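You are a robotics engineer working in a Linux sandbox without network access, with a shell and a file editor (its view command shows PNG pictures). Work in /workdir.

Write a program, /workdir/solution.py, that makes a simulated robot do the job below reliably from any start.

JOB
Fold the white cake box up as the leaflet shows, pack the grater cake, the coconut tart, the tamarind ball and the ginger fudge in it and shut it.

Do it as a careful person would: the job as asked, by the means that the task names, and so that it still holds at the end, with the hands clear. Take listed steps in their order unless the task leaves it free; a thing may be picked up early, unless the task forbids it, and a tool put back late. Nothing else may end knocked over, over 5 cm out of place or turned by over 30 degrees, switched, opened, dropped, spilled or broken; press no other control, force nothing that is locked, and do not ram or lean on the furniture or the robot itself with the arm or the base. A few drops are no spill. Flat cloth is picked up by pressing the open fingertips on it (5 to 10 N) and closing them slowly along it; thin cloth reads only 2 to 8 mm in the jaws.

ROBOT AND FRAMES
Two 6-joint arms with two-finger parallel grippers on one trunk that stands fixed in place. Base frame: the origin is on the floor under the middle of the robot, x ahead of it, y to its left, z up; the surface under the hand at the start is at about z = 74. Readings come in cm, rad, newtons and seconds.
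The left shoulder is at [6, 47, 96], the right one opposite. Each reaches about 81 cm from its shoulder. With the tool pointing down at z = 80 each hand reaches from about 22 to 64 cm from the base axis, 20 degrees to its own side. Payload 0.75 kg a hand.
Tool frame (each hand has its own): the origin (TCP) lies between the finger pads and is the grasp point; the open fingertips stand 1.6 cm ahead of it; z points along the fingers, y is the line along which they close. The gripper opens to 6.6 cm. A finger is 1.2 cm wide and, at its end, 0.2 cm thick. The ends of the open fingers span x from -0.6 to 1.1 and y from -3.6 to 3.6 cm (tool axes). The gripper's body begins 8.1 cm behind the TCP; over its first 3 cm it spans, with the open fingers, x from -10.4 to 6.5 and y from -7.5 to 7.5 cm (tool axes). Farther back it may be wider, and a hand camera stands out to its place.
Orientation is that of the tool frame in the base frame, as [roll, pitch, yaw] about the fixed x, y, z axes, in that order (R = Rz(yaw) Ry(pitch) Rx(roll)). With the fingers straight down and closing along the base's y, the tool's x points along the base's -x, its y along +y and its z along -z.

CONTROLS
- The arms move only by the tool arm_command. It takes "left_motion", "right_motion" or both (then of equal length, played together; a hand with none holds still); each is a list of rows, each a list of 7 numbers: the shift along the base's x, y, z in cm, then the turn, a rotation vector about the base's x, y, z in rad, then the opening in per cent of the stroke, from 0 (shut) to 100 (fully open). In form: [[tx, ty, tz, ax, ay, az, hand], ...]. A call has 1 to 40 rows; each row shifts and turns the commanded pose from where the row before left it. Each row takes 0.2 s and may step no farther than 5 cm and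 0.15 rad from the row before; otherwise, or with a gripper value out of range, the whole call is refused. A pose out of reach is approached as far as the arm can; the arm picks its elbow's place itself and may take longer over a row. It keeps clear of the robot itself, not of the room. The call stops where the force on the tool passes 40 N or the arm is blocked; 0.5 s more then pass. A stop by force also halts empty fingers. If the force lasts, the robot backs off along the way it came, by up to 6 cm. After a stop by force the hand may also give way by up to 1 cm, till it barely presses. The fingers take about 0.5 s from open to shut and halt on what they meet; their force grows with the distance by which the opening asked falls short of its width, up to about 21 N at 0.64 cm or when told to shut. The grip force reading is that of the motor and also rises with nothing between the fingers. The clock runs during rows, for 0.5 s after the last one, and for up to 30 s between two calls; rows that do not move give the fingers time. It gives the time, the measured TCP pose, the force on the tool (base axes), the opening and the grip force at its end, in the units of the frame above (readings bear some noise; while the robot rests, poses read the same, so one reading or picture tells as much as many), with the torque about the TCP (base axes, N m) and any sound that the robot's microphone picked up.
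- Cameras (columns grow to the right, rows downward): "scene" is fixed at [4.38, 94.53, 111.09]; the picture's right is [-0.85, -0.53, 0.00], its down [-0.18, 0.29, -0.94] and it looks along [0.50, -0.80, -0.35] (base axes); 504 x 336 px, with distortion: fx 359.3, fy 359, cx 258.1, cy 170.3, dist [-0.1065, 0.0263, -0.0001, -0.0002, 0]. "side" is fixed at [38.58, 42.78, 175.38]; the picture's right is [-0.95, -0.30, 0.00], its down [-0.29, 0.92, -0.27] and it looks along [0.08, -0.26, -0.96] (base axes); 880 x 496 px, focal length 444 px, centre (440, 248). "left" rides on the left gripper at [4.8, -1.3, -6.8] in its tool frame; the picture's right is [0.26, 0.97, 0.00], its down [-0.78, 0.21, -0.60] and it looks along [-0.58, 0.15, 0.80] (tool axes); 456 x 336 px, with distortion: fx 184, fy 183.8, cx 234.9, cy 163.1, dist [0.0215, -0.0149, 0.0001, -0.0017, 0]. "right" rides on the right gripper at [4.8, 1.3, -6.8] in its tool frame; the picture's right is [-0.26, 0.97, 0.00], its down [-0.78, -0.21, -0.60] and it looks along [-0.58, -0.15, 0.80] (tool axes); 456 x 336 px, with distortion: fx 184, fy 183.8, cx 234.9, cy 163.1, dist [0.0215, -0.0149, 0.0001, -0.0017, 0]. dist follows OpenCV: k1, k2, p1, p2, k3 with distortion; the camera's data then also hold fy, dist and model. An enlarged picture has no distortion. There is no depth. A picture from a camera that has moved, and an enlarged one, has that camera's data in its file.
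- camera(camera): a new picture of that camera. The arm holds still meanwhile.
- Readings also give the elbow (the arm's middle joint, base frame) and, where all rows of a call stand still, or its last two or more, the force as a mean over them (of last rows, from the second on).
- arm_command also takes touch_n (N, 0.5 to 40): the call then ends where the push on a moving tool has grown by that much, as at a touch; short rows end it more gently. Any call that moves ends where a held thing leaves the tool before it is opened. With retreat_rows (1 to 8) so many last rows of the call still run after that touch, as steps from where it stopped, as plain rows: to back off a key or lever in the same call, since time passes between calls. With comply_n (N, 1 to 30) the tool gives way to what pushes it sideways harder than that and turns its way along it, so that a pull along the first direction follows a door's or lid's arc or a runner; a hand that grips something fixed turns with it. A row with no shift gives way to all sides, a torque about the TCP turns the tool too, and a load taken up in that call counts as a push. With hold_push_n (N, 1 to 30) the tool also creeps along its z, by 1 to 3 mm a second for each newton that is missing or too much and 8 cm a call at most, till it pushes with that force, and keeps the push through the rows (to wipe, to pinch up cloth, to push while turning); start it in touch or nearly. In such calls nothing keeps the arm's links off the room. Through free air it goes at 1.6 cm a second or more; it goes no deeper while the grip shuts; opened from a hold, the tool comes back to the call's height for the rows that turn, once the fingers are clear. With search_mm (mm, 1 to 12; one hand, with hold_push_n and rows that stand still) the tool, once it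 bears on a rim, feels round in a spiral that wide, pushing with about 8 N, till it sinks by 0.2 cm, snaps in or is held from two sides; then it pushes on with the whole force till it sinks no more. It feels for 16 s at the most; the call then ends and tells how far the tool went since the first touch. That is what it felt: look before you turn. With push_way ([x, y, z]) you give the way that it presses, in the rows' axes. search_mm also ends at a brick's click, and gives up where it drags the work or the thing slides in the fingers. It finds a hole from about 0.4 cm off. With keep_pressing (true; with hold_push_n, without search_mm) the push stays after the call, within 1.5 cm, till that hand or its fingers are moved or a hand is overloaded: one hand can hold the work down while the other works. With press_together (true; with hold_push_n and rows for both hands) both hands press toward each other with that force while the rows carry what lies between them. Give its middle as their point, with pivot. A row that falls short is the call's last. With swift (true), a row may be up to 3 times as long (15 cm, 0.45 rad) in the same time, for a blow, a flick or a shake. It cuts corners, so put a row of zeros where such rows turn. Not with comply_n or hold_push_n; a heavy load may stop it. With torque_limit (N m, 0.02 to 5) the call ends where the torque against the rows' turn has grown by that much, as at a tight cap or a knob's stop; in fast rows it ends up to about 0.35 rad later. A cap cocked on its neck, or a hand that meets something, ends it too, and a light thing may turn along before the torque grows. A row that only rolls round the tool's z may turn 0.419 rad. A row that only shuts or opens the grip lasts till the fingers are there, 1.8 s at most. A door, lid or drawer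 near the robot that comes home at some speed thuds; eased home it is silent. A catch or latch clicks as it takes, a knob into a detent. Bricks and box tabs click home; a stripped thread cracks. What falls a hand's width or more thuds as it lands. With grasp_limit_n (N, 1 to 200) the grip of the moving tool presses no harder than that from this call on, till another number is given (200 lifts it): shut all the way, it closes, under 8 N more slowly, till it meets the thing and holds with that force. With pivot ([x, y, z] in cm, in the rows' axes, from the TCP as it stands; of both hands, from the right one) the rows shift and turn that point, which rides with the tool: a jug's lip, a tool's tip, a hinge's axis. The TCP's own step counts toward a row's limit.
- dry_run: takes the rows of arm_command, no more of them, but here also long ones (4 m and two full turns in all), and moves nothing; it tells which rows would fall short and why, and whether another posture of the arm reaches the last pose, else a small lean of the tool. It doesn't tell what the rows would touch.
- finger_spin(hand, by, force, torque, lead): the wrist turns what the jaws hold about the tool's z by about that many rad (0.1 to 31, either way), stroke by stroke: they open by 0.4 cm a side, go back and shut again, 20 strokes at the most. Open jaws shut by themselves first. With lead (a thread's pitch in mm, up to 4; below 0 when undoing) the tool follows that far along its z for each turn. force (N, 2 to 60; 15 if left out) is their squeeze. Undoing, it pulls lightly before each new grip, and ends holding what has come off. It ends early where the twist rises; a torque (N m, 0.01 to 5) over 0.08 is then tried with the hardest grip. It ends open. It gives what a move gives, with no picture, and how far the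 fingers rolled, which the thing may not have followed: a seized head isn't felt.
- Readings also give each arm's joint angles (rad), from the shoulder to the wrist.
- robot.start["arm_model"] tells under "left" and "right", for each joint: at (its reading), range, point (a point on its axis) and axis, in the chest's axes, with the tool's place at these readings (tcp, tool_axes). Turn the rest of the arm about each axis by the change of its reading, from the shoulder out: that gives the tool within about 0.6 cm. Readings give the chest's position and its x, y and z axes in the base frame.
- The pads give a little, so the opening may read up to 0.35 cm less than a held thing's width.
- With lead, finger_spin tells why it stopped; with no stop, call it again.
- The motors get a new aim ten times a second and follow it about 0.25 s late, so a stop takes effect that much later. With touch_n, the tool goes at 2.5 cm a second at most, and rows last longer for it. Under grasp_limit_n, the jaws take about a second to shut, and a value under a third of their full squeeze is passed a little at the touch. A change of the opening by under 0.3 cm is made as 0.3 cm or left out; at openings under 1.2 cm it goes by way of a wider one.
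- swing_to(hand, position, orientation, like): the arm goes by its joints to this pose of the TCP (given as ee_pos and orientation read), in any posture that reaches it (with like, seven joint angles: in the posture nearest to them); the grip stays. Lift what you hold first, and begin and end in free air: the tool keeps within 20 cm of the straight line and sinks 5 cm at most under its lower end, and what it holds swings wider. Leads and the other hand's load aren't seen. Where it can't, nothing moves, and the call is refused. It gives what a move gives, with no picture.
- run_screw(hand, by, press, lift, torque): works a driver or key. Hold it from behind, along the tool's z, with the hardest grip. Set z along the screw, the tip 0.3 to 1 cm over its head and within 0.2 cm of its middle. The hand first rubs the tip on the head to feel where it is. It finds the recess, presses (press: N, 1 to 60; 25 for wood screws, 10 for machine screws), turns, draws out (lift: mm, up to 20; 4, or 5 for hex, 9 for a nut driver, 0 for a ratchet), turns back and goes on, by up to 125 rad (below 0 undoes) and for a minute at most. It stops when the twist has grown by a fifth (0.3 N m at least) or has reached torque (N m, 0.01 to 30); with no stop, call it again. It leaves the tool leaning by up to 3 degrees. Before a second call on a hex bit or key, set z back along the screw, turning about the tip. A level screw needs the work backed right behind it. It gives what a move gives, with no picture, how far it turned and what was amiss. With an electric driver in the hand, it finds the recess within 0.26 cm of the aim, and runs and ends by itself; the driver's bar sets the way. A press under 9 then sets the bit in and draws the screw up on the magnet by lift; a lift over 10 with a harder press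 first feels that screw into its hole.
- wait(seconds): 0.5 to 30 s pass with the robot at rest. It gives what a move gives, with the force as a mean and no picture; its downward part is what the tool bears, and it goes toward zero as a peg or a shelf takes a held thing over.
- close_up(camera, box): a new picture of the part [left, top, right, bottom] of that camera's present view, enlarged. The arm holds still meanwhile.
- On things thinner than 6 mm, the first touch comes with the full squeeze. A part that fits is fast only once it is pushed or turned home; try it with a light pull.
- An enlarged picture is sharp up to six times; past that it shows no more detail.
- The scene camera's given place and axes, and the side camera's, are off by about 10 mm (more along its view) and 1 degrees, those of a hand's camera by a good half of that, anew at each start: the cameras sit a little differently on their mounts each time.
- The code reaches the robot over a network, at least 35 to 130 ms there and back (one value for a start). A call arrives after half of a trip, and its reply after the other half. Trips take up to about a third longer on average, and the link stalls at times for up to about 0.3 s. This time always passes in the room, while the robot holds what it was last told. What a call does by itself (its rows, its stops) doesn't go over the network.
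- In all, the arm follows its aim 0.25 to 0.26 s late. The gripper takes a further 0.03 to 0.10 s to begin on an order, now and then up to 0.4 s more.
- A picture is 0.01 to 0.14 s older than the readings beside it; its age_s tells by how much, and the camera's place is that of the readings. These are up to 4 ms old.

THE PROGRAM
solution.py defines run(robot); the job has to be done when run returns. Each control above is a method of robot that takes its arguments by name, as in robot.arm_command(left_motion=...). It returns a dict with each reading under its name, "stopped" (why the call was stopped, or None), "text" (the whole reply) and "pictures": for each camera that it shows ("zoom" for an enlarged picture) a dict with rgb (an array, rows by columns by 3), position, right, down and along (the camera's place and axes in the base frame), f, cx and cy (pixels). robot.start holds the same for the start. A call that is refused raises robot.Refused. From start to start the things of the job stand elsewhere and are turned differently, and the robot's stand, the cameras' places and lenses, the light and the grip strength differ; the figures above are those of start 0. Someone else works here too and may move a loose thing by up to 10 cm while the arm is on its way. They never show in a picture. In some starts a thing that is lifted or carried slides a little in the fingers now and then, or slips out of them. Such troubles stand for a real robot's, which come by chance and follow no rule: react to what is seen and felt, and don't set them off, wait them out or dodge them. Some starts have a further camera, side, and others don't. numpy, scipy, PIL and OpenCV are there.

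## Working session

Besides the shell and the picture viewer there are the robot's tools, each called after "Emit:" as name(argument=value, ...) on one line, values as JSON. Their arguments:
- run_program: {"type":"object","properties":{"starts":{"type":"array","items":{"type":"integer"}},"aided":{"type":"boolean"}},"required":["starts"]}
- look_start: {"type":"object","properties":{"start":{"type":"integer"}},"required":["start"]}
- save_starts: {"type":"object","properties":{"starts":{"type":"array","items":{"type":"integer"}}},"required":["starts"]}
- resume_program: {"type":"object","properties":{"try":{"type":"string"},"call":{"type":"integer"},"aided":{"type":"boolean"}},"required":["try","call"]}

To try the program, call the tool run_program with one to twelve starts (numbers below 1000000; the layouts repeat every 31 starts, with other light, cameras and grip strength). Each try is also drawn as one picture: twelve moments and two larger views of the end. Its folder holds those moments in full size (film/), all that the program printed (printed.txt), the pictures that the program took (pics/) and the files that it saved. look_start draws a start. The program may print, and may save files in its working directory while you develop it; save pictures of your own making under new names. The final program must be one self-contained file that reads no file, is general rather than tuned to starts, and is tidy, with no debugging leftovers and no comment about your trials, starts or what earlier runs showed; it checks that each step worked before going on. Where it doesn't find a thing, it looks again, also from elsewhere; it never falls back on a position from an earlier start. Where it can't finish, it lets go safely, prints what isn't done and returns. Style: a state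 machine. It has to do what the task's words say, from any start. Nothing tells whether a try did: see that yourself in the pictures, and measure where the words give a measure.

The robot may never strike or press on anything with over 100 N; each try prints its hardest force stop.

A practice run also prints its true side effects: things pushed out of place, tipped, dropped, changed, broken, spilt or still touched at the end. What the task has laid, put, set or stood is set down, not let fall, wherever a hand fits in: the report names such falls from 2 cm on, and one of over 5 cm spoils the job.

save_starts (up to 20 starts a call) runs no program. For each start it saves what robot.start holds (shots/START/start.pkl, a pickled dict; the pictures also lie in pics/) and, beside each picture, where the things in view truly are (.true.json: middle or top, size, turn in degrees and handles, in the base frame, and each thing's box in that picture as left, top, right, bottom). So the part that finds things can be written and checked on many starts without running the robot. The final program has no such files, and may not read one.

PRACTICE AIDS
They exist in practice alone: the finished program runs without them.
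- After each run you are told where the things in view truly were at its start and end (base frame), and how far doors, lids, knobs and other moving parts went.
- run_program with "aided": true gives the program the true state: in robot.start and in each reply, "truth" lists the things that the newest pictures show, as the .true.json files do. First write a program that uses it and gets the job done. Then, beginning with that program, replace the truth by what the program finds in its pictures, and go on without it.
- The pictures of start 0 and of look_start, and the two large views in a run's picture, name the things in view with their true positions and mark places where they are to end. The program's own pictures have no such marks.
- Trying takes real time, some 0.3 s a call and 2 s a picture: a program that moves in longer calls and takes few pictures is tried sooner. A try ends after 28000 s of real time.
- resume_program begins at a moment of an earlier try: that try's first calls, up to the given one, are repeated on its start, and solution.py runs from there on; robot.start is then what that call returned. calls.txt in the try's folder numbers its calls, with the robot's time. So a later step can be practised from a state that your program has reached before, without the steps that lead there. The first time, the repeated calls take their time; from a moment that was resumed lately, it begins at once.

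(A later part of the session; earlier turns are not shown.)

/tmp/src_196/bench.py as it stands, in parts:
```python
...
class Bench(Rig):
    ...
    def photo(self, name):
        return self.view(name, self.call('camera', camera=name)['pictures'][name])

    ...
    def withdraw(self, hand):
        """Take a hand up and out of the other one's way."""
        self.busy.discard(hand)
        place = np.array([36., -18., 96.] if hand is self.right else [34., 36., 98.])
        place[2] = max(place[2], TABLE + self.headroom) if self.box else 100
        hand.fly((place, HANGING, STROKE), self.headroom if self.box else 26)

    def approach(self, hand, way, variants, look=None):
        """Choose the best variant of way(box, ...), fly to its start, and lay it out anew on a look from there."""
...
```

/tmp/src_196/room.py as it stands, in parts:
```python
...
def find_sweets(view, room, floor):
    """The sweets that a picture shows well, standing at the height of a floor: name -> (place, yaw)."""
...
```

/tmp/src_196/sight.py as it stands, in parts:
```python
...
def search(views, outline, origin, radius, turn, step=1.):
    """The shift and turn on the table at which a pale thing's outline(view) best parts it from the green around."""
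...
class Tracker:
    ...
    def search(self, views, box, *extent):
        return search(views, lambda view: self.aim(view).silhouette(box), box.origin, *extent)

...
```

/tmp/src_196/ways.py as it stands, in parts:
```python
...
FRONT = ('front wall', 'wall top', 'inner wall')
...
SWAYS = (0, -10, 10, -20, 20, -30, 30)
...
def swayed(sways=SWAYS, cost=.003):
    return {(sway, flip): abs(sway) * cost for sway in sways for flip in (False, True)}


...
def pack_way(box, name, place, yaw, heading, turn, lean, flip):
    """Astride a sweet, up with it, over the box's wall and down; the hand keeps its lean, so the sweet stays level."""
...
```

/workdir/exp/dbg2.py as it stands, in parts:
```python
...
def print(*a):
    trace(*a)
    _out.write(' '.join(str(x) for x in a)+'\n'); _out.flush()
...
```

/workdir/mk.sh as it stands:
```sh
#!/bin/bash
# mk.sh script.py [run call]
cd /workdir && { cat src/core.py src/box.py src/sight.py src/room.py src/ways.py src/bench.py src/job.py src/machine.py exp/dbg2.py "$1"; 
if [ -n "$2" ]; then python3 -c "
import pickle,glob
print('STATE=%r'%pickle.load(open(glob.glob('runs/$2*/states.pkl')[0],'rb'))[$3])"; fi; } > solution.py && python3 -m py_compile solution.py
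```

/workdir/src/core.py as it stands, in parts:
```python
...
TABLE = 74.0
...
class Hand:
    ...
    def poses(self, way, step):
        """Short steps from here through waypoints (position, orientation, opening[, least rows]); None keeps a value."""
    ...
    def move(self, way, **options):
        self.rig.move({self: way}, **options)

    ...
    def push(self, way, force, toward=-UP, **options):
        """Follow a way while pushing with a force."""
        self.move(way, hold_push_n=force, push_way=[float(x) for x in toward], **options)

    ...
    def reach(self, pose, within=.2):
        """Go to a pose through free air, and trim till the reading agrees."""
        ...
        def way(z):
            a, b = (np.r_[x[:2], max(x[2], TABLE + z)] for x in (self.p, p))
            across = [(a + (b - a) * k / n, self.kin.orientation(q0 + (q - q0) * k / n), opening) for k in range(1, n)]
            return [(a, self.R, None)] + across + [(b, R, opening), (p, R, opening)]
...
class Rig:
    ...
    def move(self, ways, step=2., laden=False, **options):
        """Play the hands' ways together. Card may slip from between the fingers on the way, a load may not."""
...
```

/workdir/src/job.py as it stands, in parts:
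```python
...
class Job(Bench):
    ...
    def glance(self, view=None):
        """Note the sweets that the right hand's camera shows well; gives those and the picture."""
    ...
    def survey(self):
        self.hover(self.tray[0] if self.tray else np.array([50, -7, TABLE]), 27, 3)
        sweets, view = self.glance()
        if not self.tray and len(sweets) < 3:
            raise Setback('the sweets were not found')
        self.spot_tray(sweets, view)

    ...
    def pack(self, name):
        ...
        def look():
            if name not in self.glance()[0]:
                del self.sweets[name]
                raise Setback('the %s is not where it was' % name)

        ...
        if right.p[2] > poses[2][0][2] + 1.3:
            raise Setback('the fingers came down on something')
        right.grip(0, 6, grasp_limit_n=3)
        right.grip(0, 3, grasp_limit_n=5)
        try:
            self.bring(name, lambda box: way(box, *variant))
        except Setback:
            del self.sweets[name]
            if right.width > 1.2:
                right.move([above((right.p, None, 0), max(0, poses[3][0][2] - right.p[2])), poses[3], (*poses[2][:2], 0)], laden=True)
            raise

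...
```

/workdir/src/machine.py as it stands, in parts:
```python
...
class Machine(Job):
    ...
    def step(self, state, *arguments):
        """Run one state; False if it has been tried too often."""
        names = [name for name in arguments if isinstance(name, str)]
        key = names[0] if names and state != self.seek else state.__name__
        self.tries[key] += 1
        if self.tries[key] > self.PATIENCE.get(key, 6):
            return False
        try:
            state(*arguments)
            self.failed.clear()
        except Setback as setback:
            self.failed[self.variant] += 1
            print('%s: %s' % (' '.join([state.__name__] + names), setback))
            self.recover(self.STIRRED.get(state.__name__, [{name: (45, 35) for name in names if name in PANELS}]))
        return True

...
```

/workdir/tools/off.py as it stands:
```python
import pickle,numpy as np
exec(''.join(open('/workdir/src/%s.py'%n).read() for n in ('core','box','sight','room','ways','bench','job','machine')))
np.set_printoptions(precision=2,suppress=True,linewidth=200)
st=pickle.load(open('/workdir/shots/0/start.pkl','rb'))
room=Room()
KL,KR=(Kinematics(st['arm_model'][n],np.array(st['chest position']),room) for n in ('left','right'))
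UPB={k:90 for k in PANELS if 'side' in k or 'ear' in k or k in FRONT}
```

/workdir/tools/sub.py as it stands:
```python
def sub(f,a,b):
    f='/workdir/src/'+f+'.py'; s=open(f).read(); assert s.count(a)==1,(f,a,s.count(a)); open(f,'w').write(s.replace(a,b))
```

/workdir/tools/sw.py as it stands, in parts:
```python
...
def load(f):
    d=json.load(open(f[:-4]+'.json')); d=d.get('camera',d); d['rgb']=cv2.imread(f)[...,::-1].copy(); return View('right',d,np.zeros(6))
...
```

```bash
cd /workdir && cat exp/dbg2.py; ls runs | tail -14; cat tools/st.py tools/sub.py
```

```text
import pickle,time,base64,zlib,traceback
np.set_printoptions(precision=2,suppress=True,linewidth=200)
_out=open('out.txt','w')
_tr=open('trace.txt','w')
def trace(*a): _tr.write(' '.join(str(x) for x in a).strip()+'\n'); _tr.flush()
def print(*a):
    trace(*a)
    _out.write(' '.join(str(x) for x in a)+'\n'); _out.flush()
short=lambda k:k.replace('left ','L').replace('right ','R').replace('front','f').replace('back','b').replace(' ','').replace('lidwing','wing').replace('lidflap','flap').replace('innerwall','inner').replace('walltop','top')
class DJob(Machine):
    def __init__(s,robot):
        if globals().get('NOSIDE') and NOSIDE(robot): robot.start['pictures'].pop('side',None)
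        s.T={}; s.n=0; s.shown={}; s.fresh=set(); s.looks=[]; s.saved={}; s.tag=''
        if 'STATE' in globals():
            st=pickle.loads(zlib.decompress(base64.b64decode(STATE))); now=dict(robot.start); robot.start.update(st['start']); robot.start['pictures']={}
            Job.__init__(s,robot); s.now=now; s.restore(st)
        else:
            s.start0={k:robot.start[k] for k in ('arm_model','chest position')}
            s.pics0={k:{**v,'rgb':np.full_like(v['rgb'],128)} for k,v in robot.start['pictures'].items() if k in ('scene','side')}
            Job.__init__(s,robot)
        s.note(robot.start)
    verbose=''
    KEEP=('done','tray','home','sweets','lifted','grasp','n','T','start0','pics0','tries','stands','packed','settled','tops')
    def mark(s):
        t=s.tracker; b=t.box
        st=dict(start=s.start0,own={k:getattr(s,k) for k in s.KEEP if hasattr(s,k)},box=b and (b.origin,b.axes,b.folds),errors=t.errors,P=t.P.astype('f4'),room=dict(vars(s.room)),busy=[h.name for h in s.busy],hands=[(h.opening,h.sense) for h in s.hands])
        s.saved[s.n]=base64.b64encode(zlib.compress(pickle.dumps(st))).decode(); pickle.dump(s.saved,open('states.pkl','wb'))
    def restore(s,st):
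        vars(s).update(st['own']); t=s.tracker; t.box=Box(*st['box']); t.errors=st['errors']; t.P=st['P'].astype(float)+1e-7*np.eye(t.SIZE); vars(s.room).update(st['room']); s.busy={getattr(s,n) for n in st['busy']}
        for h,(o,se) in zip(s.hands,st['hands']): h.opening,h.sense,h.kin.errors=o,se,t.errors[t.ARM[h.name]:][:6]
        s.fixed=[s.view(k,v) for k,v in s.pics0.items()]; s.first=None
    def note(s,r):
        for t in r.get('truth',[]):
            n=t['name'].replace('white cake box','box').replace('box ',''); s.T[n]=t; s.fresh.add(n)
    def call(s,control,**a):
        k=getattr(s,'split',0); keys=[x for x in a if x.endswith('_motion')]
        if k and control=='arm_command' and len(a[keys[0]])>k:
            for i in range(0,len(a[keys[0]]),k):
                r=s.call(control,**{**a,**{x:a[x][i:i+k] for x in keys}})
                if r['stopped']: break
            return r
        r=Job.call(s,control,**a); s.n+=1; s.note(r)
        if control=='arm_command' and s.box:
            for h in s.hands:
                if h.name+'_motion' in a: s.say('%dr'%len(a[h.name+'_motion'])+('P' if 'hold_push_n' in a else '')+(' STOP' if r['stopped'] else ''),h,h.name[0] in s.verbose)
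        if getattr(s,'each',None) and control=='arm_command': s.peek('',*s.each)
        for l in r['text'].split('\n'):
            if 'out of reach' in l: print('  !',s.n,l[:5],l[55:170]); break
            if 'heard' in l or 'click' in l or 'thud' in l: print('  !',s.n,l[:100])
        return r
    def view(s,name,picture):
        v=Job.view(s,name,picture); v.picture=picture; return v
    def look(s,*hands,**o):
        s.fresh=set(); t0=time.process_time(); s.expect(slide=0,turn=0,bend=0); t=s.tracker; before=dict(n=s.n,box=(t.box.origin,t.box.axes,t.box.folds),errors=t.errors.copy(),P=t.P.copy(),lifted=s.lifted)
        update=t.update
        def spy(views,*a):
            before.update(P=t.P.copy(),views=[(v.name,{**v.picture,'rgb':cv2.imencode('.jpg',v.picture['rgb'],[1,97])[1]},v.joints,v.slack) for v in views],T={k:s.T[k] for k in s.fresh}); s.looks.append(before); return update(views,*a)
        t.update=spy
        try: return Job.look(s,*hands,**o)
        finally: t.update=update; s.report('%.1fs'%(time.process_time()-t0))
    def report(s,text=''):
        b=s.box; T=s.T.get('box'); o=[]
        for k in NAMES[1:]:
            e=b.folds[k]; tr=s.T[k].get('now') if k in s.fresh else None; key=e if tr is None else tr
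            if abs(key-s.shown.get(k,0))>4 or (tr is not None and abs(e-tr)>7): o.append('%s=%.0f/%s'%(short(k),e,'?' if tr is None else round(tr))); s.shown[k]=key
        d='' if 'box' not in s.fresh else 'd%s %.0f'%((b.at(0,0,.15)-T['centre']).round(1),wrapped(b.yaw-T['yaw']))
        print('  ',s.n,'%.2f'%s.tracker.share,text,'(%.1f %.1f %.0f)'%(*b.origin[:2],b.yaw),d,*o)
    def glance(s,*a):
        f,v=Job.glance(s,*a); print('      see',s.n,*['%s %s %d'%(k.split()[1],(p-s.T[k]['centre'])[:2].round(1) if k in s.T else p.round(1),wrapped(4*(y-s.T[k]['yaw']))/4 if k in s.T and len(SWEETS[k][0])==8 else 0) for k,(p,y) in f.items()]); return f,v
    def bring(s,name,way):
        w=s.right.width
        try: Job.bring(s,name,way)
        finally: print('      width %.2f'%w)
    def spot_tray(s,*a):
        Job.spot_tray(s,*a); t=s.T.get('cooling tray'); print('      tray',s.room.corner,s.tray[0][:2].round(1),round(s.tray[1]),'true',t and (t['centre'][:2],t['yaw']))
    def approach(s,hand,way,variants,*a):
        poses,v=Job.approach(s,hand,way,variants,*a); m=hand.kin.follow(hand.q,poses)[1]
        print('     ',hand.name[0],np.round(np.array(v,float)).astype(int).tolist(),'m%.2f'%m); return poses,v
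    def say(s,t,h=None,loud=True):
        h=h or s.left; B=yawed(s.box.yaw); o=s.box.level().origin; f=lambda v:'('+' '.join('%.1f'%x for x in v)+')'; tips=[B.T@(h.tip+k*h.R[:,1]*h.width/2-o) for k in ((-1,1) if h.width>.8 else (0,))]
        (print if loud else trace)('     ',s.n,t,h.name[0],'w%.2f'%h.width,*map(f,tips),'F',*(B.T@h.force).round().astype(int))
    def peek(s,text='',*names):
        s.fresh=set(); b=s.box; v=s.fixed[-1]; s.tracker.aim(v); c=v.project(b.at(0,getattr(s,'peekY',-6),3)); r=getattr(s,'peekR',55); r=s.call('close_up',camera=v.name,box=[int(x) for x in (c[0]-r*1.3,c[1]-r,c[0]+r*1.3,c[1]+r)])
        print('       >',text,*['%s=%s'%(short(k),round(s.T[k].get('now')) if k in s.fresh else '?') for k in names or FRONT+SIDES],np.round(s.T['box']['centre'][:2],1))
    def do(s,state,*a):
        s.mark(); print(s.n,state,*[x for x in a if not isinstance(x,(Box,Hand))],'t%d'%s.now['time_s']); getattr(s,state)(*a)
    def step(s,state,*a):
        s.mark(); print(s.n,state.__name__,*[x for x in a if isinstance(x,str)],'t%d'%s.now['time_s'])
        if getattr(s,'until',None)==state.__name__: raise SystemError('until')
        return Machine.step(s,state,*a)
    def close(s):
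        s.mark(); print('END',s.n); pickle.dump(s.looks,open('looks.pkl','wb'))
def run(robot):
    j=DJob(robot)
    try: script(j)
    except Exception as e: print('EXC',j.n,traceback.format_exc()[-500:])
    j.close()
195_start79
196_start70
197_start104
197_start107
197_start111
197_start112
197_start113
197_start115
197_start116
197_start93
197_start96
197_start97
197_start98
197_start99
exec(open('/workdir/tools/off.py').read())
import sys,glob,zlib,base64
def state(run,n):
    S=pickle.load(open(glob.glob('/workdir/runs/%s*/states.pkl'%run)[0],'rb')); st=pickle.loads(zlib.decompress(base64.b64decode(S[n])))
    vars(room).update(st['room']); ks={}
    for h,k in (('left',24),('right',30)):
        ks[h]=Kinematics(st['start']['arm_model'][h],np.array(st['start']['chest position']),room); ks[h].errors=st['errors'][k:k+6]
    return st,Box(*st['box']),ks
def sub(f,a,b):
    f='/workdir/src/'+f+'.py'; s=open(f).read(); assert s.count(a)==1,(f,a,s.count(a)); open(f,'w').write(s.replace(a,b))
```

```bash
cd /workdir && grep -n "def find_sweets" src/*.py; sed -n '/^SWEETS/,$p' src/room.py | head -120; sed -n '/^282 /,/^485 /p' runs/197_start93/out.txt
```

```text
src/room.py:116:def find_sweets(view, room, floor):
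SWEETS = {'coconut tart': (ring((2.1, 0), (2.55, 1.3), (1.5, 2.1)), (.23, .3)),
          'grater cake': (block(4.2, 4.2, 2.2), (.45, -.17)),
          'ginger fudge': (block(5, 3, 2), (.39, .55)),
          'tamarind ball': (ring((.9, 0), (1.5, .6), (1.65, 1.3), (1.4, 2), (.6, 2.6)), (.23, .13))}


def patches(mask):
    """The connected parts of a mask without its specks and threads, largest first."""
    count, parts, sizes, _ = cv2.connectedComponentsWithStats(cv2.morphologyEx(np.uint8(mask), cv2.MORPH_OPEN, np.ones((4, 4))))
    return [parts == k for k in sorted(range(1, count), key=lambda k: -sizes[k, cv2.CC_STAT_AREA])]


def cuts(mask, warmth):
    """A patch whole, and cut by colour into each two sweets that might touch in it."""
    yield [mask]
    smooth = cv2.blur(warmth, (3, 3))
    for a, b in combinations([np.array(colour) for _, colour in SWEETS.values()], 2):
        side = (smooth - (a + b) / 2) @ (a - b) > 0
        halves = patches(mask & side)[:1] + patches(mask & ~side)[:1]
        if len(halves) == 2:
            yield halves


def match_sweet(view, mask, warmth, floor):
    """Which sweet a patch is, by its colour and shape: (fit from 0 to 1, name, place, yaw)."""
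    colour, middle = np.median(warmth[mask], axis=0), np.argwhere(mask).mean(0)[::-1]
    place, fits = view.on_plane([middle], floor + 1.1)[0] - 1.1 * UP, [(0, None, None, 0)]
    for name, (solid, tint) in SWEETS.items():
        unlike = max(0, np.linalg.norm(colour - tint) - .1) * 2
        for yaw in range(0, 180 * (unlike < .3), 4 if len(solid) == 8 else 180):
            for _ in range(3):
                hull = cv2.convexHull(np.float32(view.project(solid @ yawed(yaw).T + place)))
                m = cv2.moments(hull)
                seen, drawn = view.on_plane([middle, np.array([m['m10'], m['m01']]) / (m['m00'] + 1e-9)], floor + 1.1)
                place = place + seen - drawn
            drawn = cv2.fillConvexPoly(np.zeros(mask.shape, np.uint8), np.int32(hull * 8), 1, shift=3) > 0
            fits.append(((drawn & mask).sum() / (drawn | mask).sum() - unlike, name, place, yaw))
    return max(fits, key=lambda fit: fit[0])


def find_sweets(view, room, floor):
    """The sweets that a picture shows well, standing at the height of a floor: name -> (place, yaw)."""
    warmth = view.colour[..., :2] - view.colour[..., 1:]
    warm = np.uint8((warmth[..., 0] > .1) & (view.colour[..., 0] > -2.1))
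    fits = []
    for mask in patches(cv2.morphologyEx(warm, cv2.MORPH_CLOSE, np.ones((2, 2)))):
        place = view.on_plane([np.argwhere(mask).mean(0)[::-1]], floor + 1.1)[0]
        if room.inside(place) > 0 and np.linalg.norm(place - view.eye) < 48 and mask.mean() < .1:
            readings = ([match_sweet(view, part, warmth, floor) for part in parts] for parts in cuts(mask, warmth))
            whole = next(readings)
            fits += whole if whole[0][0] > .75 else max([whole, *readings], key=lambda parts: np.mean([part[0] for part in parts]))
    return {name: (place, yaw) for fit, name, place, yaw in sorted(fits, key=lambda fit: fit[0]) if fit > .55}
282 lift_front t433
   287 0.89 0.4s (39.2 21.0 -11) d[-0.4 -0.2 -0.1] -0 top=12/? inner=4/?
      l [-32, 10, 1] m0.33
   295 0.86 0.3s (39.4 20.7 -11) d[-0.5 -0.3  0.1] -0 top=13/1 inner=2/15
      r [-30, 1] m0.23
  ! 297 right an: row 3 (row 3: the arm would meet the robot's body; short by 1.2 cm and 0.0 rad)
  ! 298 right an: row 1 (row 1: the arm would meet the robot's body; short by 1.7 cm and 0.0 rad)
  ! 299 right an: row 1 (row 1: the arm would meet the robot's body; short by 1.6 cm and 0.0 rad)
lift_front: the right hand did not get to its pose
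   306 0.90 6.0s (39.3 20.9 -12) d[-0.4 -0.2  0.1] -1 top=6/? inner=9/?
306 lift_front t467
   311 0.89 0.7s (39.3 20.9 -12) d[-0.4 -0.2  0. ] -1
      l [-32, 10, 1] m0.33
   319 0.87 0.9s (39.5 20.7 -12) d[-0.5 -0.3  0. ] -1 top=7/1 inner=7/15
      r [10, 0] m0.18
   330 0.90 1.1s (39.5 20.8 -12) d[-0.4 -0.3  0.1] -1 fwall=49/46 inner=2/?
330 roll_front t507
   335 0.83 0.7s (39.5 20.8 -12) d[-0.4 -0.3  0. ] -1 top=10/1 inner=1/16
      l [0, 0] m0.28
   344 0.87 1.3s (40.3 22.8 -11) d[-0.4 -0.3  0.1] 0 fwall=86/87 top=53/24 inner=33/63
   359 0.41 10.2s (40.3 22.8 -11) d[ 0.7  1.1 -3.4] -1 top=78/36 inner=101/104 Rside=82/88
roll_front: the box is not where it was
   365 0.94 5.8s (39.6 23.0 -11) d[-0.4 -0.3  0.1] 0 fwall=50/? top=59/? inner=52/73 bwall=13/12
365 roll_front t584
   370 0.94 0.2s (39.6 23.0 -11) d[-0.4 -0.3  0.1] 0 top=53/34 inner=56/73
      l [0, 0] m0.56
   378 0.79 3.0s (41.7 31.4 -12) d[-0.4 -0.4 -0. ] -0 fwall=72/0 top=64/20 inner=23/84 Lfear=87/83
roll_front: the inner wall slipped away
   390 0.90 6.0s (41.9 35.5 -12) d[-0.4 -0.5  0.1] -0 fwall=15/13 top=42/29 inner=42/58
390 carry t637
   395 0.90 0.2s (41.9 35.5 -12) d[-0.4 -0.5  0.1] -0 top=39/? inner=45/58
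      l [3, 0, 0] m0.44
   403 0.91 0.2s (38.9 19.9 -12) d[-0.4 -0.3  0. ] -1 inner=41/58
403 lift_front t659
   408 0.89 0.2s (38.9 19.9 -12) d[-0.4 -0.3  0.1] -1 inner=43/58
      l [-34, 10, 1] m0.33
   417 0.86 0.3s (39.2 19.6 -12) d[-0.5 -0.3  0.1] -1 top=44/29 inner=43/58
      r [10, 0] m0.29
   429 0.89 0.7s (39.4 19.6 -12) d[-0.5 -0.3  0.1] -1 fwall=46/46 top=44/? inner=48/58 Lfear=87/87
429 roll_front t695
   434 0.89 0.3s (39.4 19.6 -12) d[-0.5 -0.3  0.1] -1 top=39/34
      l [0, 0] m0.54
   442 0.81 3.0s (41.7 27.3 -13) d[-0.4 -0.3  0.1] -0 fwall=52/0 top=67/26 inner=28/94
roll_front: the front wall fell back
   448 0.91 6.1s (41.6 27.2 -13) d[-0.5 -0.4  0.1] -0 fwall=14/? top=56/? inner=46/73
448 carry t725
   453 0.88 0.2s (41.6 27.2 -13) d[-0.5 -0.4  0.1] -0 top=50/? inner=52/73
      l [3, 0, 0] m0.45
   461 0.88 0.2s (39.2 20.2 -11) d[-0.5 -0.3  0.1] -0 inner=54/73
461 lift_front t747
   466 0.87 0.2s (39.2 20.2 -11) d[-0.5 -0.3  0.1] -0 top=46/? inner=56/73
      l [-33, 10, 1] m0.34
   474 0.84 0.3s (39.5 20.0 -11) d[-0.4 -0.3  0.1] -0 top=45/30 inner=57/73
      r [10, 0] m0.27
   485 0.87 0.8s (39.6 20.2 -11) d[-0.4 -0.3  0.1] -0 fwall=41/41 top=44/? inner=64/72
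485 roll_front t781
```

```bash
cd /workdir && sed -n '/^def scoop_way/,/^def carry_way\|^def wall_way/p' src/ways.py | head -90; sed -n '/^330 roll_front/,/^365 /p' runs/197_start93/trace.txt
```

```text
def scoop_way(box, sway, flip):
    """Under the edge of the flat front with the open fingers, up with it, and back. A bent front is propped up by its wall."""
    cut, length = Section(*box.crease('front wall'), sway, flip), 10.2
    if box.folds['wall top'] + box.folds['inner wall'] > 40:
        out = max(cut.local(box.at(0, -18.87, 0, 'inner wall'))[0], 5.2) + 2
        points = [(out + 2, 8), (out, .4), (4.6, .6)] + [polar(a, 4.1) + [.2, 0] for a in (20, 35, 50, 70, 92)]
        return [cut.at(point, 48, rows=3) for point in points + [(6, 5), (12, 11.5)]]
    points = [(length + 1.7, 7), (length + 1.7, .4)] + [polar(a, length) - polar(48, .9) for a in (9, 15, 25, 35, 47)]
    points += [polar(58, 9), polar(73, 8.4), polar(88, 7.8), polar(98, 7.5), (8, 6.5), (12, 11.5)]
    return [cut.at(point, 42, 6.5, rows=2) for point in points]


def roll_way(box, sway, flip):
    """Astride the inner wall, shut on it, up with the front wall and on over the top."""
    cut = Section(*box.crease('front wall'), sway, flip)
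    point = cut.local(box.at(0, PANELS['inner wall'][1][1] - HOLD, CARD / 2, 'inner wall'))
    finger = np.clip(sum(box.folds[name] for name in FRONT), 68, 135)
    way = [cut.at(point + polar(finger, d), 90 - finger, w, MIDDLE, n) for d, w, n in ((7, 5, 1), (0, 5, 1), (0, 0, 8))]
    for wall, inner in ((60, 78), (74, 90), (84, 104), (92, 118), (98, 131), (102, 143), (104, 154)):
        point = polar(wall, DEPTH['front wall']) + polar(inner, DEPTH['wall top'] + HOLD) + [0, CARD / 2]
        way.append(cut.at(point, 90 - max(inner, finger), 0, MIDDLE, 2))
    return way


def hand_over_way(cut, pinched):
    """From the pinch on the rolled-over inner wall: the outer finger keeps it down while the other comes out from under it."""
    hinge = pinched - polar(154, HOLD)
    return [cut.at(hinge + polar(angle, HOLD) + [0, .4], lean, opening, OUTER, rows) for angle, lean, opening, rows in
            ((163, -50, 1.2, 3), (170, -30, 3, 5), (176, -10, 4, 3), (180, 14, 4, 5), (180, 14, 0, 12), (180, 0, 0, 4))]


def tuck_way(cut, out):
    """The inner finger stays on the inner wall, the outer one steps over the front wall, and both go down astride."""
    way = [cut.at((out, z), lean, opening, INNER, rows) for z, lean, opening, rows in
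           ((5.6, -32, 0, 6), (5.6, -32, 5.5, 16), (5.5, -15, 5.5, 4), (5.5, 18, 5.5, 7))]
    return way + [cut.at((.2, z), lean, opening, OUTER, 5) for z, lean, opening in ((3.7, 22, 3.6), (3.4, 14, 3), (2.9, 4, 2.6), (2.2, 0, 3), (1, 0, 3))]


def rock_way(cut, leans):
    """Shut on the doubled front wall and rock, which lifts the tabs over the base and then pulls them into their slots."""
    return [(*cut.at((.25, 1), lean, 1.)[:2], 0, 6) for lean in leans]


def pack_way(box, name, place, yaw, heading, turn, lean, flip):
    """Astride a sweet, up with it, over the box's wall and down; the hand keeps its lean, so the sweet stays level."""
    def grasp(spot, toward, opening):
        p, R, *_ = pointing(spot + 1.3 * UP, toward, lean, flip)
        return p + .6 * R[:, 2], R, opening
    solid = SWEETS[name][0]
    heading += wrapped(4 * (yaw - heading)) / 4 * (len(solid) == 8)
    width = np.ptp(solid @ yawed(heading - yaw)[:, 1])
    pick, held = (grasp(place, heading, opening) for opening in (min(width + 2.6, STROKE), 0))
    put, free = (grasp(box.at(*SPOTS[name], CARD + .3), box.yaw + 90 + turn, opening) for opening in (0, width + .9))
    return [above(pick, 8), above(pick, 2.4), pick, above(held, 8), above(put, 7.5), above(put, 2), put, free, above(free, 9)]


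def wall_way(box, sway, flip):
330 roll_front t507
331 3r r w6.60 (5.1 -41.8 20.5) (3.8 -35.4 20.5) F 7 10 1
332 10r l w5.04 (0.0 -18.5 11.3) (0.1 -13.9 13.4) F -15 19 -3
335 0.83 0.7s (39.5 20.8 -12) d[-0.4 -0.3  0. ] -1 top=10/1 inner=1/16
336 2r l w5.04 (-0.0 -18.8 12.3) (-0.0 -14.1 14.2) F 12 -15 0
l [0, 0] m0.28
337 4r l w5.04 (-0.1 -15.8 6.2) (-0.1 -11.1 8.1) F 13 -15 -3
338 2r l w5.04 (-0.1 -15.9 5.6) (-0.1 -11.2 7.5) F -11 12 2
339 12r l w0.20 (0.1 -10.3 8.7) F 11 -8 -2
340 10rP l w0.20 (-0.0 -4.7 6.9) F -10 -1 8
341 32r l w0.00 (0.7 -4.1 6.1) F 11 -7 2
344 0.87 1.3s (40.3 22.8 -11) d[-0.4 -0.3  0.1] 0 fwall=86/87 top=53/24 inner=33/63
345 33r l w5.50 (0.1 -11.3 3.7) (0.1 -6.1 5.4) F -9 9 5
346 5r l w3.56 (-0.1 -9.0 3.8) (-0.1 -5.7 5.1) F 3 -2 6
347 10r STOP l w3.30 (-0.1 -9.2 3.2) (-0.1 -5.9 3.4) F -6 3 1
348 10r l w3.08 (0.0 -9.0 1.2) (0.0 -5.9 1.2) F 4 -2 7
349 2r l w3.08 (-0.0 -8.8 0.9) (-0.0 -5.7 0.9) F -11 7 5
350 12r l w1.17 (-0.1 -9.0 0.7) (-0.1 -7.8 0.9) F -10 8 2
351 12rP l w1.50 (0.4 -9.7 0.7) (0.4 -8.3 0.3) F 2 -5 9
352 12r l w0.81 (0.1 -8.6 0.3) (0.0 -7.8 0.5) F -7 6 9
353 12rP l w1.43 (0.1 -9.2 0.6) (0.1 -7.8 0.3) F 7 -5 12
354 12r l w0.84 (0.1 -8.7 0.3) (0.1 -7.8 0.4) F -8 7 10
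355 12rP l w1.43 (0.1 -9.2 0.7) (0.1 -7.8 0.3) F 7 -5 12
356 7r l w3.70 (-0.3 -10.0 7.3) (-0.3 -6.4 6.5) F 5 -3 -5
359 0.41 10.2s (40.3 22.8 -11) d[ 0.7  1.1 -3.4] -1 top=78/36 inner=101/104 Rside=82/88
roll_front: the box is not where it was
360 6r l w5.19 (-0.3 -9.6 12.2) (-0.2 -4.5 11.0) F 0 -1 -7
361 10r l w6.60 (-8.0 8.3 23.0) (-9.2 14.8 23.0) F 10 -4 0
362 3r r w6.60 (4.2 -44.0 19.8) (2.9 -37.5 19.8) F -7 -8 -1
365 0.94 5.8s (39.6 23.0 -11) d[-0.4 -0.3  0.1] 0 fwall=50/? top=59/? inner=52/73 bwall=13/12
```

```bash
cd /workdir && cat > tools/fr.py <<'E'
import pickle,glob,sys,re
for d in sorted(glob.glob('/workdir/runs/19[57]_start*')):
    L=pickle.load(open(d+'/looks.pkl','rb')); out=open(d+'/out.txt').read()
    n=int(re.search(r'^(\d+) roll_front',out,re.M).group(1)) if 'roll_front' in out else None
    if not n: continue
    o=[]
    for l in L:
        if n-1<=l['n']<=n+16 and 'T' in l:
            o.append('%d:'%(l['n']-n)+'/'.join(str(round(l['T'][k]['now'])) if k in l['T'] else '?' for k in ('front wall','wall top','inner wall')))
    print(d.split('/')[-1],*o)
E
python3 tools/fr.py
```

```text
195_start41 2:46/5/5 12:84/65/23
195_start52 2:46/4/13 9:84/55/31
195_start63 2:46/5/6 9:83/67/20
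195_start64 2:47/5/6 10:79/76/19
195_start69 2:46/5/5 10:84/63/20
195_start70 2:46/1/6 9:79/66/24
195_start71 2:47/6/7 9:80/69/21
195_start74 2:46/3/7 11:83/62/23
195_start75 2:47/5/8 10:71/72/25
195_start77 2:46/4/8 11:80/64/24
195_start78 2:46/4/6 10:76/71/23
195_start79 2:46/4/6 9:80/67/24
197_start104 2:46/1/9 10:72/70/28
197_start107 2:46/4/7 11:74/73/23
197_start111 2:46/1/8 10:83/70/24
197_start112 2:46/4/6 12:83/69/22
197_start113 2:47/6/11 10:84/58/27
197_start115 2:46/6/8 11:84/64/23
197_start116 2:47/5/6 9:82/66/22
197_start93 2:46/1/16 11:87/24/63
197_start96 2:47/7/7 10:81/70/20
197_start97 2:46/4/14 10:84/50/37
197_start98 2:46/4/6 11:82/65/22
197_start99 2:46/1/10 9:73/67/30
```

```bash
cd /workdir && cat > /tmp/e.py <<'E'
exec(open('/workdir/tools/sub.py').read())
sub('job',"""            if name not in self.glance()[0]:
                del self.sweets[name]
                raise""","""            if name not in self.glance()[0]:
                raise""")
sub('job',"""        self.glance()
        if self.tries[name] < 4 and np.linalg.norm(way(self.box, *variant)[1][0] - poses[1][0]) > 1.1:
""","""        seen = find_sweets(self.photo('right'), self.room, TABLE + .35).get(name, self.sweets[name])
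        if self.tries[name] < 4 and np.linalg.norm(pack_way(self.box, name, *seen, *variant)[1][0] - poses[1][0]) > 1.1:
""")
sub('job',"""            del self.sweets[name]
            if right.width > 1.2:""","""            if right.width > 1.2:""")
sub('machine',"""            self.failed[self.variant] += 1
""","""            self.failed[self.variant] += 1
            self.sweets = {name: sweet for name, sweet in self.sweets.items() if name not in names}
""")
E
python3 /tmp/e.py; sed -n 1,60p src/box.py | cut -c1-170; sed -n 1,50p src/ways.py | cut -c1-170; grep -n "HOLD" src/*.py | head -3
```

```text
# ---------------------------------------------------------------- the box

CARD = .3


def mirrored(half):
    return half + [(-x, y) for x, y in half[::-1]]


def blank():
    """The flat blank, cm: name -> (parent, point on the crease, way out from it, outline). Y runs toward the lid."""
    panels = {
        'base': (None, (0, 0), (0, 1), mirrored([(8.15, -8.65), (8.15, 8.65)])),
        'front wall': ('base', (0, -8.65), (0, -1), mirrored([(8.25, -13.56), (8.25, -8.65)])),
        'wall top': ('front wall', (0, -13.56), (0, -1), mirrored([(7.85, -14.24), (7.85, -13.56)])),
        'inner wall': ('wall top', (0, -14.24), (0, -1), mirrored([(7.55, -18.87), (7.55, -14.24)])),
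        'back wall': ('base', (0, 8.65), (0, 1), mirrored([(8.12, 8.65), (8.12, 13.59)])),
        'lid': ('back wall', (0, 13.59), (0, 1), mirrored([(7.72, 13.59), (7.72, 29.86)])),
        'lid flap': ('lid', (0, 29.86), (0, 1), mirrored([(7.25, 29.86), (6.05, 33.83)]))}
    for side, s in (('left ', -1), ('right ', 1)):
        for name, parent, crease, out, outline in (
                ('side', 'base', (8.15, 0), (1, 0), [(8.15, -8.35), (13.05, -8.35), (13.05, 8.35), (8.15, 8.35)]),
                ('front ear', side + 'side', (8.15, -8.33), (0, -1),
                 [(8.44, -14.27), (11.8, -14.27), (12.8, -12.3), (12.8, -8.33), (8.44, -8.33)]),
                ('back ear', side + 'side', (8.15, 8.33), (0, 1),
                 [(8.44, 8.33), (12.8, 8.33), (12.8, 11.94), (11.8, 13.92), (8.44, 13.92)]),
                ('lid wing', 'lid', (7.66, 0), (1, 0), [(7.66, 14.2), (9.3, 14.85), (10.15, 15.8), (10.9, 17.1),
                                                        (11.76, 18.66), (11.76, 27.5), (7.66, 29.05)])):
            panels[side + name] = (parent, (s * crease[0], crease[1]), (s * out[0], out[1]),
                                   [(s * x, y) for x, y in outline[::s]])
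    return panels


PANELS = blank()
MIDDLE_OF_BLANK = 0, 6.7
RIM = np.array(mirrored([(7.5, -18.9), (12.8, -13), (13, 0), (12.8, 13), (11.8, 27.5), (6, 33.8)]))
DEPTH = {name: ((np.array(outline) - crease) @ out).max() for name, (_, crease, out, outline) in PANELS.items()}


class Box:
    """Where the box stands (middle of the base's underside, axes) and how far each crease is folded, in degrees."""

    def __init__(self, origin, axes, folds=()):
        self.origin, self.axes = np.array(origin, float), axes
        self.folds = {**dict.fromkeys(PANELS, 0.), **dict(folds)}

    yaw = property(lambda self: np.degrees(np.arctan2(self.axes[1, 0], self.axes[0, 0])))
    closure = property(lambda self: self.folds['back wall'] + self.folds['lid'])

    def folded(self, folds):
        return Box(self.origin, self.axes, {**self.folds, **folds})

    def stood(self, x, y, yaw):
        return Box([x, y, TABLE], yawed(yaw), self.folds)

    def drawn(self, spot, goal):
        """Where the flat blank trails to when a spot of it is drawn straight to a goal."""
        start = self.at(*spot)


# ---------------------------------------------------------------- ways of the hands

OUTER, MIDDLE, INNER = 1, 0, -1
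BACK, LID = PANELS['back wall'][1][1], PANELS['lid'][1][1]
FRONT = ('front wall', 'wall top', 'inner wall')
OVERLAP, HOLD = 1.8, 2.8
SPOTS = {'grater cake': (3.1, 2.2), 'coconut tart': (-3, -2.9), 'tamarind ball': (3.2, -3), 'ginger fudge': (-3.1, 3.2)}
SWAYS = (0, -10, 10, -20, 20, -30, 30)


class Section:
    """Hand poses in a cut across a crease. A point is (out from the crease, up); a lean tips the hand outward,
    a sway tips it along the crease, and a flip rolls it half round."""

    def __init__(self, point, axes, sway=0, flip=False):
        self.point, self.axes, self.sway, self.flip = point, axes, sway, flip

    def place(self, point):
        return self.point + self.axes @ [-point[0], 0, point[1]]

    def at(self, point, lean=0, opening=0, finger=OUTER, rows=1):
        """The pose that puts one fingertip, or the middle between both, at a point."""
        (c, s), (cos, sin) = polar(lean), polar(self.sway)
        across = self.axes @ [c, 0, s]
        R = frame(self.axes @ [cos * s, sin, -cos * c], across) @ (FLIP if self.flip else np.eye(3))
        return self.place(point) + finger * across * opening / 2 - TIP * R[:, 2], R, opening, rows

    def pinch(self, angle, radius, opening=0, rows=1, height=CARD / 2):
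        """The pose of fingers astride a panel folded by an angle, their tips at a radius from the crease."""
        return self.at(polar(angle, radius) + [0, height], 90 - angle, opening, MIDDLE, rows)

    def local(self, place):
        return ((place - self.point) @ self.axes)[::2] * [-1, 1]

    def where(self, hand, finger=OUTER):
        across = hand.R[:, 1] * np.sign(hand.R[:, 1] @ self.axes[:, 0])
        return self.local(hand.tip - finger * across * hand.width / 2)


def above(pose, height):
    return (pose[0] + height * UP, *pose[1:3])


def stay(rows):
    return None, None, None, rows


def swayed(sways=SWAYS, cost=.003):
src/ways.py:8:OVERLAP, HOLD = 1.8, 2.8
src/ways.py:149:    point = cut.local(box.at(0, PANELS['inner wall'][1][1] - HOLD, CARD / 2, 'inner wall'))
src/ways.py:153:        point = polar(wall, DEPTH['front wall']) + polar(inner, DEPTH['wall top'] + HOLD) + [0, CARD / 2]
```

```bash
cd /workdir && cat > tools/fr2.py <<'E'
import pickle,glob,sys,re
for d in sys.argv[1:]:
    d='/workdir/runs/'+d
    L=pickle.load(open(d+'/looks.pkl','rb')); out=open(d+'/out.txt').read()
    steps=[(int(a),b) for a,b in re.findall(r'^(\d+) ([a-z_]+)',out,re.M)]
    o=[];last=None
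    for l in L:
        s=[b for a,b in steps if a<l['n']+1][-1]
        if s in('take_front','raise_side','turn_ear','soften_back','release_front','carry','turn_front_ear','lift_front') and 'T' in l and ('inner wall' in l['T'] or 'wall top' in l['T']):
            v='/'.join(str(round(l['T'][k]['now'])) if k in l['T'] else '?' for k in ('front wall','wall top','inner wall'))
            o.append((s+' ' if s!=last else '')+v); last=s
        if s=='roll_front': break
    print(d.split('/')[-1],*o)
E
python3 tools/fr2.py 197_start93 197_start97 195_start52 197_start96 197_start99
```

```text
197_start93 take_front 0/0/0 6/14/26 raise_side 7/7/19 7/7/19 0/10/39 5/4/25 4/4/24 2/9/38 turn_ear 2/9/38 2/9/38 2/9/38 3/9/37 soften_back 3/9/37 6/9/32 carry 1/1/? 1/1/? turn_front_ear 1/1/15 0/1/15 0/1/15 0/1/15 0/1/15 0/1/15 lift_front 0/1/15 0/1/15 46/1/?
197_start97 take_front 0/0/0 6/16/26 raise_side 6/9/18 6/9/17 0/11/36 5/7/22 4/7/22 1/13/35 turn_ear 2/13/35 2/13/34 2/13/34 2/13/34 soften_back 2/13/34 2/14/32 carry 1/4/? 1/4/? turn_front_ear 1/4/13 0/4/13 0/4/13 0/4/13 0/4/13 0/4/13 lift_front 0/4/13 46/4/?
195_start52 take_front 0/0/0 6/15/20 raise_side 7/10/15 7/10/15 0/13/31 5/8/20 5/8/20 0/13/31 turn_ear 0/13/31 0/13/31 0/13/31 0/13/31 soften_back 0/13/31 5/12/26 carry 1/4/? 1/4/? turn_front_ear 1/4/13 0/4/13 0/4/13 0/4/13 0/4/13 0/4/13 lift_front 0/4/13 46/4/?
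197_start96 take_front 0/0/0 7/16/21 raise_side 7/10/15 7/10/15 0/13/32 5/8/20 4/8/20 0/14/32 turn_ear 0/14/32 0/13/32 0/13/32 0/13/32 soften_back 0/13/32 6/15/24 carry 1/4/? 1/4/? turn_front_ear 1/4/6 0/4/6 0/4/6 0/4/6 0/4/6 0/4/6 0/4/6 0/4/6 0/4/6 lift_front 0/4/6 47/7/7
197_start99 take_front 0/0/0 7/15/25 raise_side 7/8/18 7/8/18 0/8/39 4/4/25 4/4/24 0/9/39 turn_ear 0/9/39 0/9/39 0/9/39 0/9/39 soften_back 0/9/39 6/12/30 carry 1/1/? 1/1/? turn_front_ear 1/1/10 0/1/10 0/1/10 0/1/10 0/1/10 0/1/10 lift_front 0/1/10 46/1/?
```

```bash
cd /workdir && sed -n '/^class Hand/,$p' src/core.py | cut -c1-160 | grep -v '^\s*$' | head -135; cat > exp/t1.py <<'E'
def script(j):
    j.each=FRONT; j.split=2; j.verbose='l'
    left=j.left
    j.withdraw(j.right)
    j.each=None; j.split=0; j.verbose=''
    poses, variant = j.approach(left, roll_way, swayed(SWAYS[:5]))
    left.reach(poses[1], .3)
    left.move(poses[2:3])
    j.each=FRONT; j.split=2; j.verbose='l'
    left.move(poses[3:5])
    left.push(poses[5:], 4)
E
./mk.sh exp/t1.py 197_start93 330
```

```text
class Hand:
    """One arm: its readings, the opening last asked of it and the way in which each joint last moved."""
    def __init__(self, rig, name, start):
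        self.rig, self.name = rig, name
        self.kin = Kinematics(start['arm_model'][name], np.array(start['chest position']), rig.room)
        self.opening, self.sense = min(STROKE, self.width), np.zeros(6)
    @property
    def pose(self):
        """Where the tool truly is."""
        p, angles = (np.array(self.rig.now[self.name + key], float) for key in ('_ee_pos', '_orientation'))
        return self.kin.displaced(self.joints, self.kin.errors, p, Rotation.from_euler('xyz', angles).as_matrix())
    p = property(lambda self: self.pose[0])
    R = property(lambda self: self.pose[1])
    joints = property(lambda self: np.array(self.rig.now[self.name + '_joint angles'])[Kinematics.JOINTS])
    q = property(lambda self: self.joints + self.kin.errors)
    tip = property(lambda self: self.p + TIP * self.R[:, 2])
    width = property(lambda self: self.rig.now[self.name + '_width'])
    force = property(lambda self: np.array(self.rig.now[self.name + '_ft_force']))
    def poses(self, way, step):
        """Short steps from here through waypoints (position, orientation, opening[, least rows]); None keeps a value."""
        p, R, w = self.p, self.R, self.opening
        yield p, R, w
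        for P, Q, W, *least in way:
            P, Q, W = (p if P is None else P), (R if Q is None else Q), (w if W is None else W)
            turn = rotvec(Q @ R.T)
            n = int(max(np.ceil(np.linalg.norm(P - p) / step), np.ceil(np.linalg.norm(turn) / .13), 1, *least))
            for k in np.arange(1, n + 1) / n:
                yield p + (P - p) * k, spin(turn * k) @ R, w + (W - w) * k
            p, R, w = P, Q, W
    def rows(self, way, step):
        """Rows for a way, each ahead of the wanted pose by what the joints' friction takes."""
        rows, q, last = [], self.q, None
        for p, R, w in self.poses(way, step):
            q, before = self.kin.postures(p, R, q)[0], q
            if last:
                self.sense = np.clip(self.sense + (q - before) / .0015, -1, 1)
            aim = self.kin.command(q, p, R, self.sense)
            if last:
                shift, turn = aim[0] - last[0], rotvec(aim[1] @ last[1].T)
                n = int(max(np.linalg.norm(shift) / 4.9, np.linalg.norm(turn) / .149)) + 1
                rows += [[float(x) for x in (*shift / n, *turn / n, np.clip(w / STROKE * 100, 0, 100))]] * n
            last, self.opening = aim, w
        return rows
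    def move(self, way, **options):
        self.rig.move({self: way}, **options)
    def shift(self, d, opening=None, rows=1, **options):
        self.move([(self.p + d, None, opening, rows)], **options)
    def grip(self, opening, rows=4, **options):
        self.move([(None, None, opening, rows)], **options)
    def push(self, way, force, toward=-UP, **options):
        """Follow a way while pushing with a force."""
        self.move(way, hold_push_n=force, push_way=[float(x) for x in toward], **options)
    def press(self, force, rows=8, **options):
        self.push([(None, None, None, rows)], force, **options)
    def reach(self, pose, within=.2):
        """Go to a pose through free air, and trim till the reading agrees."""
        p, R, opening = pose[:3]
        for _ in range(3):
            self.move([(p, R, opening, 2)])
            if np.linalg.norm(p - self.p) < within and np.linalg.norm(rotvec(R @ self.R.T)) < within / 6:
                return
        if np.linalg.norm(p - self.p) > within + 1.2:
            raise Setback('the %s hand did not get to its pose' % self.name)
    def flight(self, pose, height):
        """The way up to a height over the table or more, across to above a pose while the wrist turns, and down to it."""
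        (p, R, opening), q0 = pose[:3], self.q
        q = self.kin.posture(p, R)
        n = int(np.abs(q - q0).max() / .4) + 1
        def way(z):
            a, b = (np.r_[x[:2], max(x[2], TABLE + z)] for x in (self.p, p))
            across = [(a + (b - a) * k / n, self.kin.orientation(q0 + (q - q0) * k / n), opening) for k in range(1, n)]
            return [(a, self.R, None)] + across + [(b, R, opening), (p, R, opening)]
        return max(map(way, height + np.array([0, 5, 10])), key=lambda poses: min(self.kin.follow(q0, poses)[1], .05))
    def fly(self, pose, height):
        """Go to a pose over everything; an arm that sticks at the end of its reach draws in and tries again."""
        for _ in range(3):
            self.move(self.flight(pose, height), step=3.5)
            if np.linalg.norm(pose[0] - self.p) < 5:
                return
            self.shift(3 * unit(self.kin.shoulder - self.p) + 2 * UP)
        raise Setback('the %s hand did not get through' % self.name)
    def let_go(self, opening=3.5, back=6.):
        self.move([(None, None, opening, 3), (self.p - back * self.R[:, 2], None, None, 3)])
class Rig:
    """The robot with its latest readings."""
    def __init__(self, robot):
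        self.robot, self.now, self.room, self.clicks = robot, dict(robot.start), Room(), 0
        self.hands = self.left, self.right = Hand(self, 'left', robot.start), Hand(self, 'right', robot.start)
    def call(self, control, **arguments):
        try:
            reply = getattr(self.robot, control)(**arguments)
        except self.robot.Refused as refusal:
            raise Setback(str(refusal)) from refusal
        self.now.update(reply)
        self.clicks += sum(line.count('click') for line in reply['text'].splitlines() if line.startswith('heard'))
        return reply
    def move(self, ways, step=2., laden=False, **options):
        """Play the hands' ways together. Card may slip from between the fingers on the way, a load may not."""
        rows = {hand: hand.rows(way, step) for hand, way in ways.items()}
        before = {hand: hand.q for hand in ways}
        n = max(map(len, rows.values()))
        for own in rows.values():
            own += [[0.] * 6 + own[-1][6:]] * (n - len(own))
        k = 0
        while k < n:
            reply = self.call('arm_command', **{h.name + '_motion': r[k:k + 40] for h, r in rows.items()}, **options)
            lost = not laden and re.search(r'row (\d+).*left the tool', reply['text'])
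            if reply['stopped']:
                for hand in ways:
                    hand.sense = np.zeros(6)
                if not lost:
                    raise Setback(reply['stopped'])
            k += max(int(lost[1]), 1) if lost else 40
        if 'hold_push_n' in options:
            for hand, q in before.items():
                hand.sense = np.clip(hand.sense + (hand.q - q) / .003, -1, 1)
```

Emit:
resume_program(try="197_start93", call=330, aided=true)

```text
start 93: the program ran to its end; ended at 526 s after 25 calls; force stops 0; side effects: sweet box inner is still touched; picture: runs/198_start93/film.png
truly, at the start (base frame, cm): white cake box middle [41.0, 19.7, 74.1], turned 17.0 degrees; grater cake middle [44.9, -8.3, 75.5], turned -69.0 degrees; white cake box inside top [41.0, 19.9, 74.3], turned 17.0 degrees; coconut tart middle [47.3, -15.9, 75.4], turned -73.0 degrees; tamarind ball middle [53.0, -5.8, 75.7], turned -73.0 degrees; ginger fudge middle [55.3, -13.4, 75.4], turned 7.0 degrees; white cake box left side middle [30.9, 16.7, 74.1], turned to 0.0 degrees (shut 90.0, open 0.0); white cake box back wall middle [37.9, 30.4, 74.1], turned to -0.0 degrees (shut 90.0, open 0.0); white cake box front wall middle [44.2, 9.1, 74.1], turned to -0.0 degrees (shut 90.0, open 0.0); white cake box left back ear middle [27.7, 27.3, 74.1], turned to 0.0 degrees (shut 90.0, open 0.0); white cake box left front ear middle [34.1, 5.9, 74.1], turned to -0.0 degrees (shut 90.0, open 0.0); white cake box right side middle [51.2, 22.8, 74.1], turned to 0.0 degrees (shut 90.0, open 0.0); white cake box wall top middle [45.0, 6.4, 74.1], turned to -0.0 degrees (shut 90.0, open 0.0); white cake box inner wall middle [45.8, 3.8, 74.1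], turned to 0.0 degrees (shut 90.0, open 0.0); white cake box right back ear middle [48.0, 33.4, 74.1], turned to 0.0 degrees (shut 90.0, open 0.0); white cake box right front ear middle [54.4, 12.0, 74.1], turned to -0.0 degrees (shut 90.0, open 0.0)
truly, at the end (base frame, cm): white cake box middle [40.1, 22.4, 74.1], turned -11.0 degrees; grater cake middle [44.9, -8.3, 75.5], turned -69.0 degrees; white cake box inside top [40.1, 22.5, 74.3], turned -11.0 degrees; coconut tart middle [47.3, -15.9, 75.4], turned -73.0 degrees; tamarind ball middle [53.0, -5.8, 75.7], turned -73.0 degrees; ginger fudge middle [55.3, -13.4, 75.4], turned 7.0 degrees; white cake box inner wall middle [38.9, 16.2, 80.7], turned to 51.1 degrees (shut 90.0, open 0.0); white cake box wall top middle [38.4, 13.9, 79.4], turned to 14.9 degrees (shut 90.0, open 0.0); white cake box front wall middle [38.4, 13.9, 76.6], turned to 89.7 degrees (shut 90.0, open 0.0); white cake box right front ear middle [43.9, 13.2, 76.9], turned to 90.1 degrees (shut 90.0, open 0.0); white cake box left front ear middle [33.3, 15.2, 76.7], turned to 89.6 degrees (shut 90.0, open 0.0); white cake box left side middle [32.0, 24.0, 76.6], turned to 88.0 degrees (shut 90.0, open 0.0); white cake box right side middle [48.4, 20.8, 76.6], turned to 83.0 degrees (shut 90.0, open 0.0); white cake box right back ear middle [47.3, 29.6, 76.9], turned to 86.6 degrees (shut 90.0, open 0.0); white cake box left back ear middle [36.3, 31.8, 76.7], turned to 85.2 degrees (shut 90.0, open 0.0); white cake box back wall middle [42.2, 33.3, 74.5], turned to 9.1 degrees (shut 90.0, open 0.0)
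truly, parts that move: white cake box left side turns from 90 (shut) to 0 (open) degrees: 0 at the start, 0 to 148.7 on the way, 88 at the end; white cake box back wall turns from 90 (shut) to 0 (open) degrees: -0 at the start, -2.8 to 49.1 on the way, 9.1 at the end; white cake box front wall turns from 90 (shut) to 0 (open) degrees: -0 at the start, -4 to 90.6 on the way, 89.7 at the end; white cake box left back ear turns from 90 (shut) to 0 (open) degrees: 0 at the start, -29.6 to 156.9 on the way, 85.2 at the end; white cake box left front ear turns from 90 (shut) to 0 (open) degrees: -0 at the start, -29.1 to 158 on the way, 89.6 at the end; white cake box right side turns from 90 (shut) to 0 (open) degrees: 0 at the start, 0 to 148.2 on the way, 83 at the end; white cake box wall top turns from 90 (shut) to 0 (open) degrees: -0 at the start, -6.2 to 15 on the way, 14.9 at the end; white cake box inner wall turns from 90 (shut) to 0 (open) degrees: 0 at the start, 0 to 51.1 on the way, 51.1 at the end
```

```bash
cd /workdir && cat runs/198_start93/out.txt
```

```text
       >  fwall=46 top=1 inner=? [39.9 21.1]
       >  fwall=46 top=1 inner=? [39.9 21.1]
   338 0.86 0.8s (39.5 20.7 -12) d[-0.4 -0.4  0. ] -1 fwall=49/46 top=10/1 inner=1/16 bwall=9/? lid=9/? Lside=89/88 Lfear=88/87 Lbear=85/85 Rside=83/83 Rfear=87/86 Rbear=87/87
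      l [0, 0] m0.28
      342 2r l w0.20 (-0.0 -12.1 7.9) F 12 -12 -2
       >  fwall=52 top=4 inner=20 [39.9 21.6]
      344 2r l w0.20 (-0.0 -10.3 8.5) F 11 -8 -1
       >  fwall=64 top=4 inner=20 [39.9 21.8]
      346 2rP l w0.20 (-0.1 -8.4 8.3) F 11 -6 0
       >  fwall=72 top=6 inner=25 [40.1 22.3]
      348 2rP l w0.20 (-0.0 -7.2 8.1) F 7 -4 3
       >  fwall=77 top=10 inner=32 [40.1 22.4]
      350 2rP l w0.20 (0.0 -6.3 7.7) F 0 -3 13
       >  fwall=79 top=15 inner=40 [40.1 22.4]
      352 2rP l w0.20 (0.0 -5.2 7.3) F 3 -2 8
       >  fwall=87 top=15 inner=44 [40.1 22.4]
      354 2rP l w0.20 (0.0 -4.6 6.9) F -11 1 10
       >  fwall=90 top=15 inner=51 [40.1 22.4]
END 355
```

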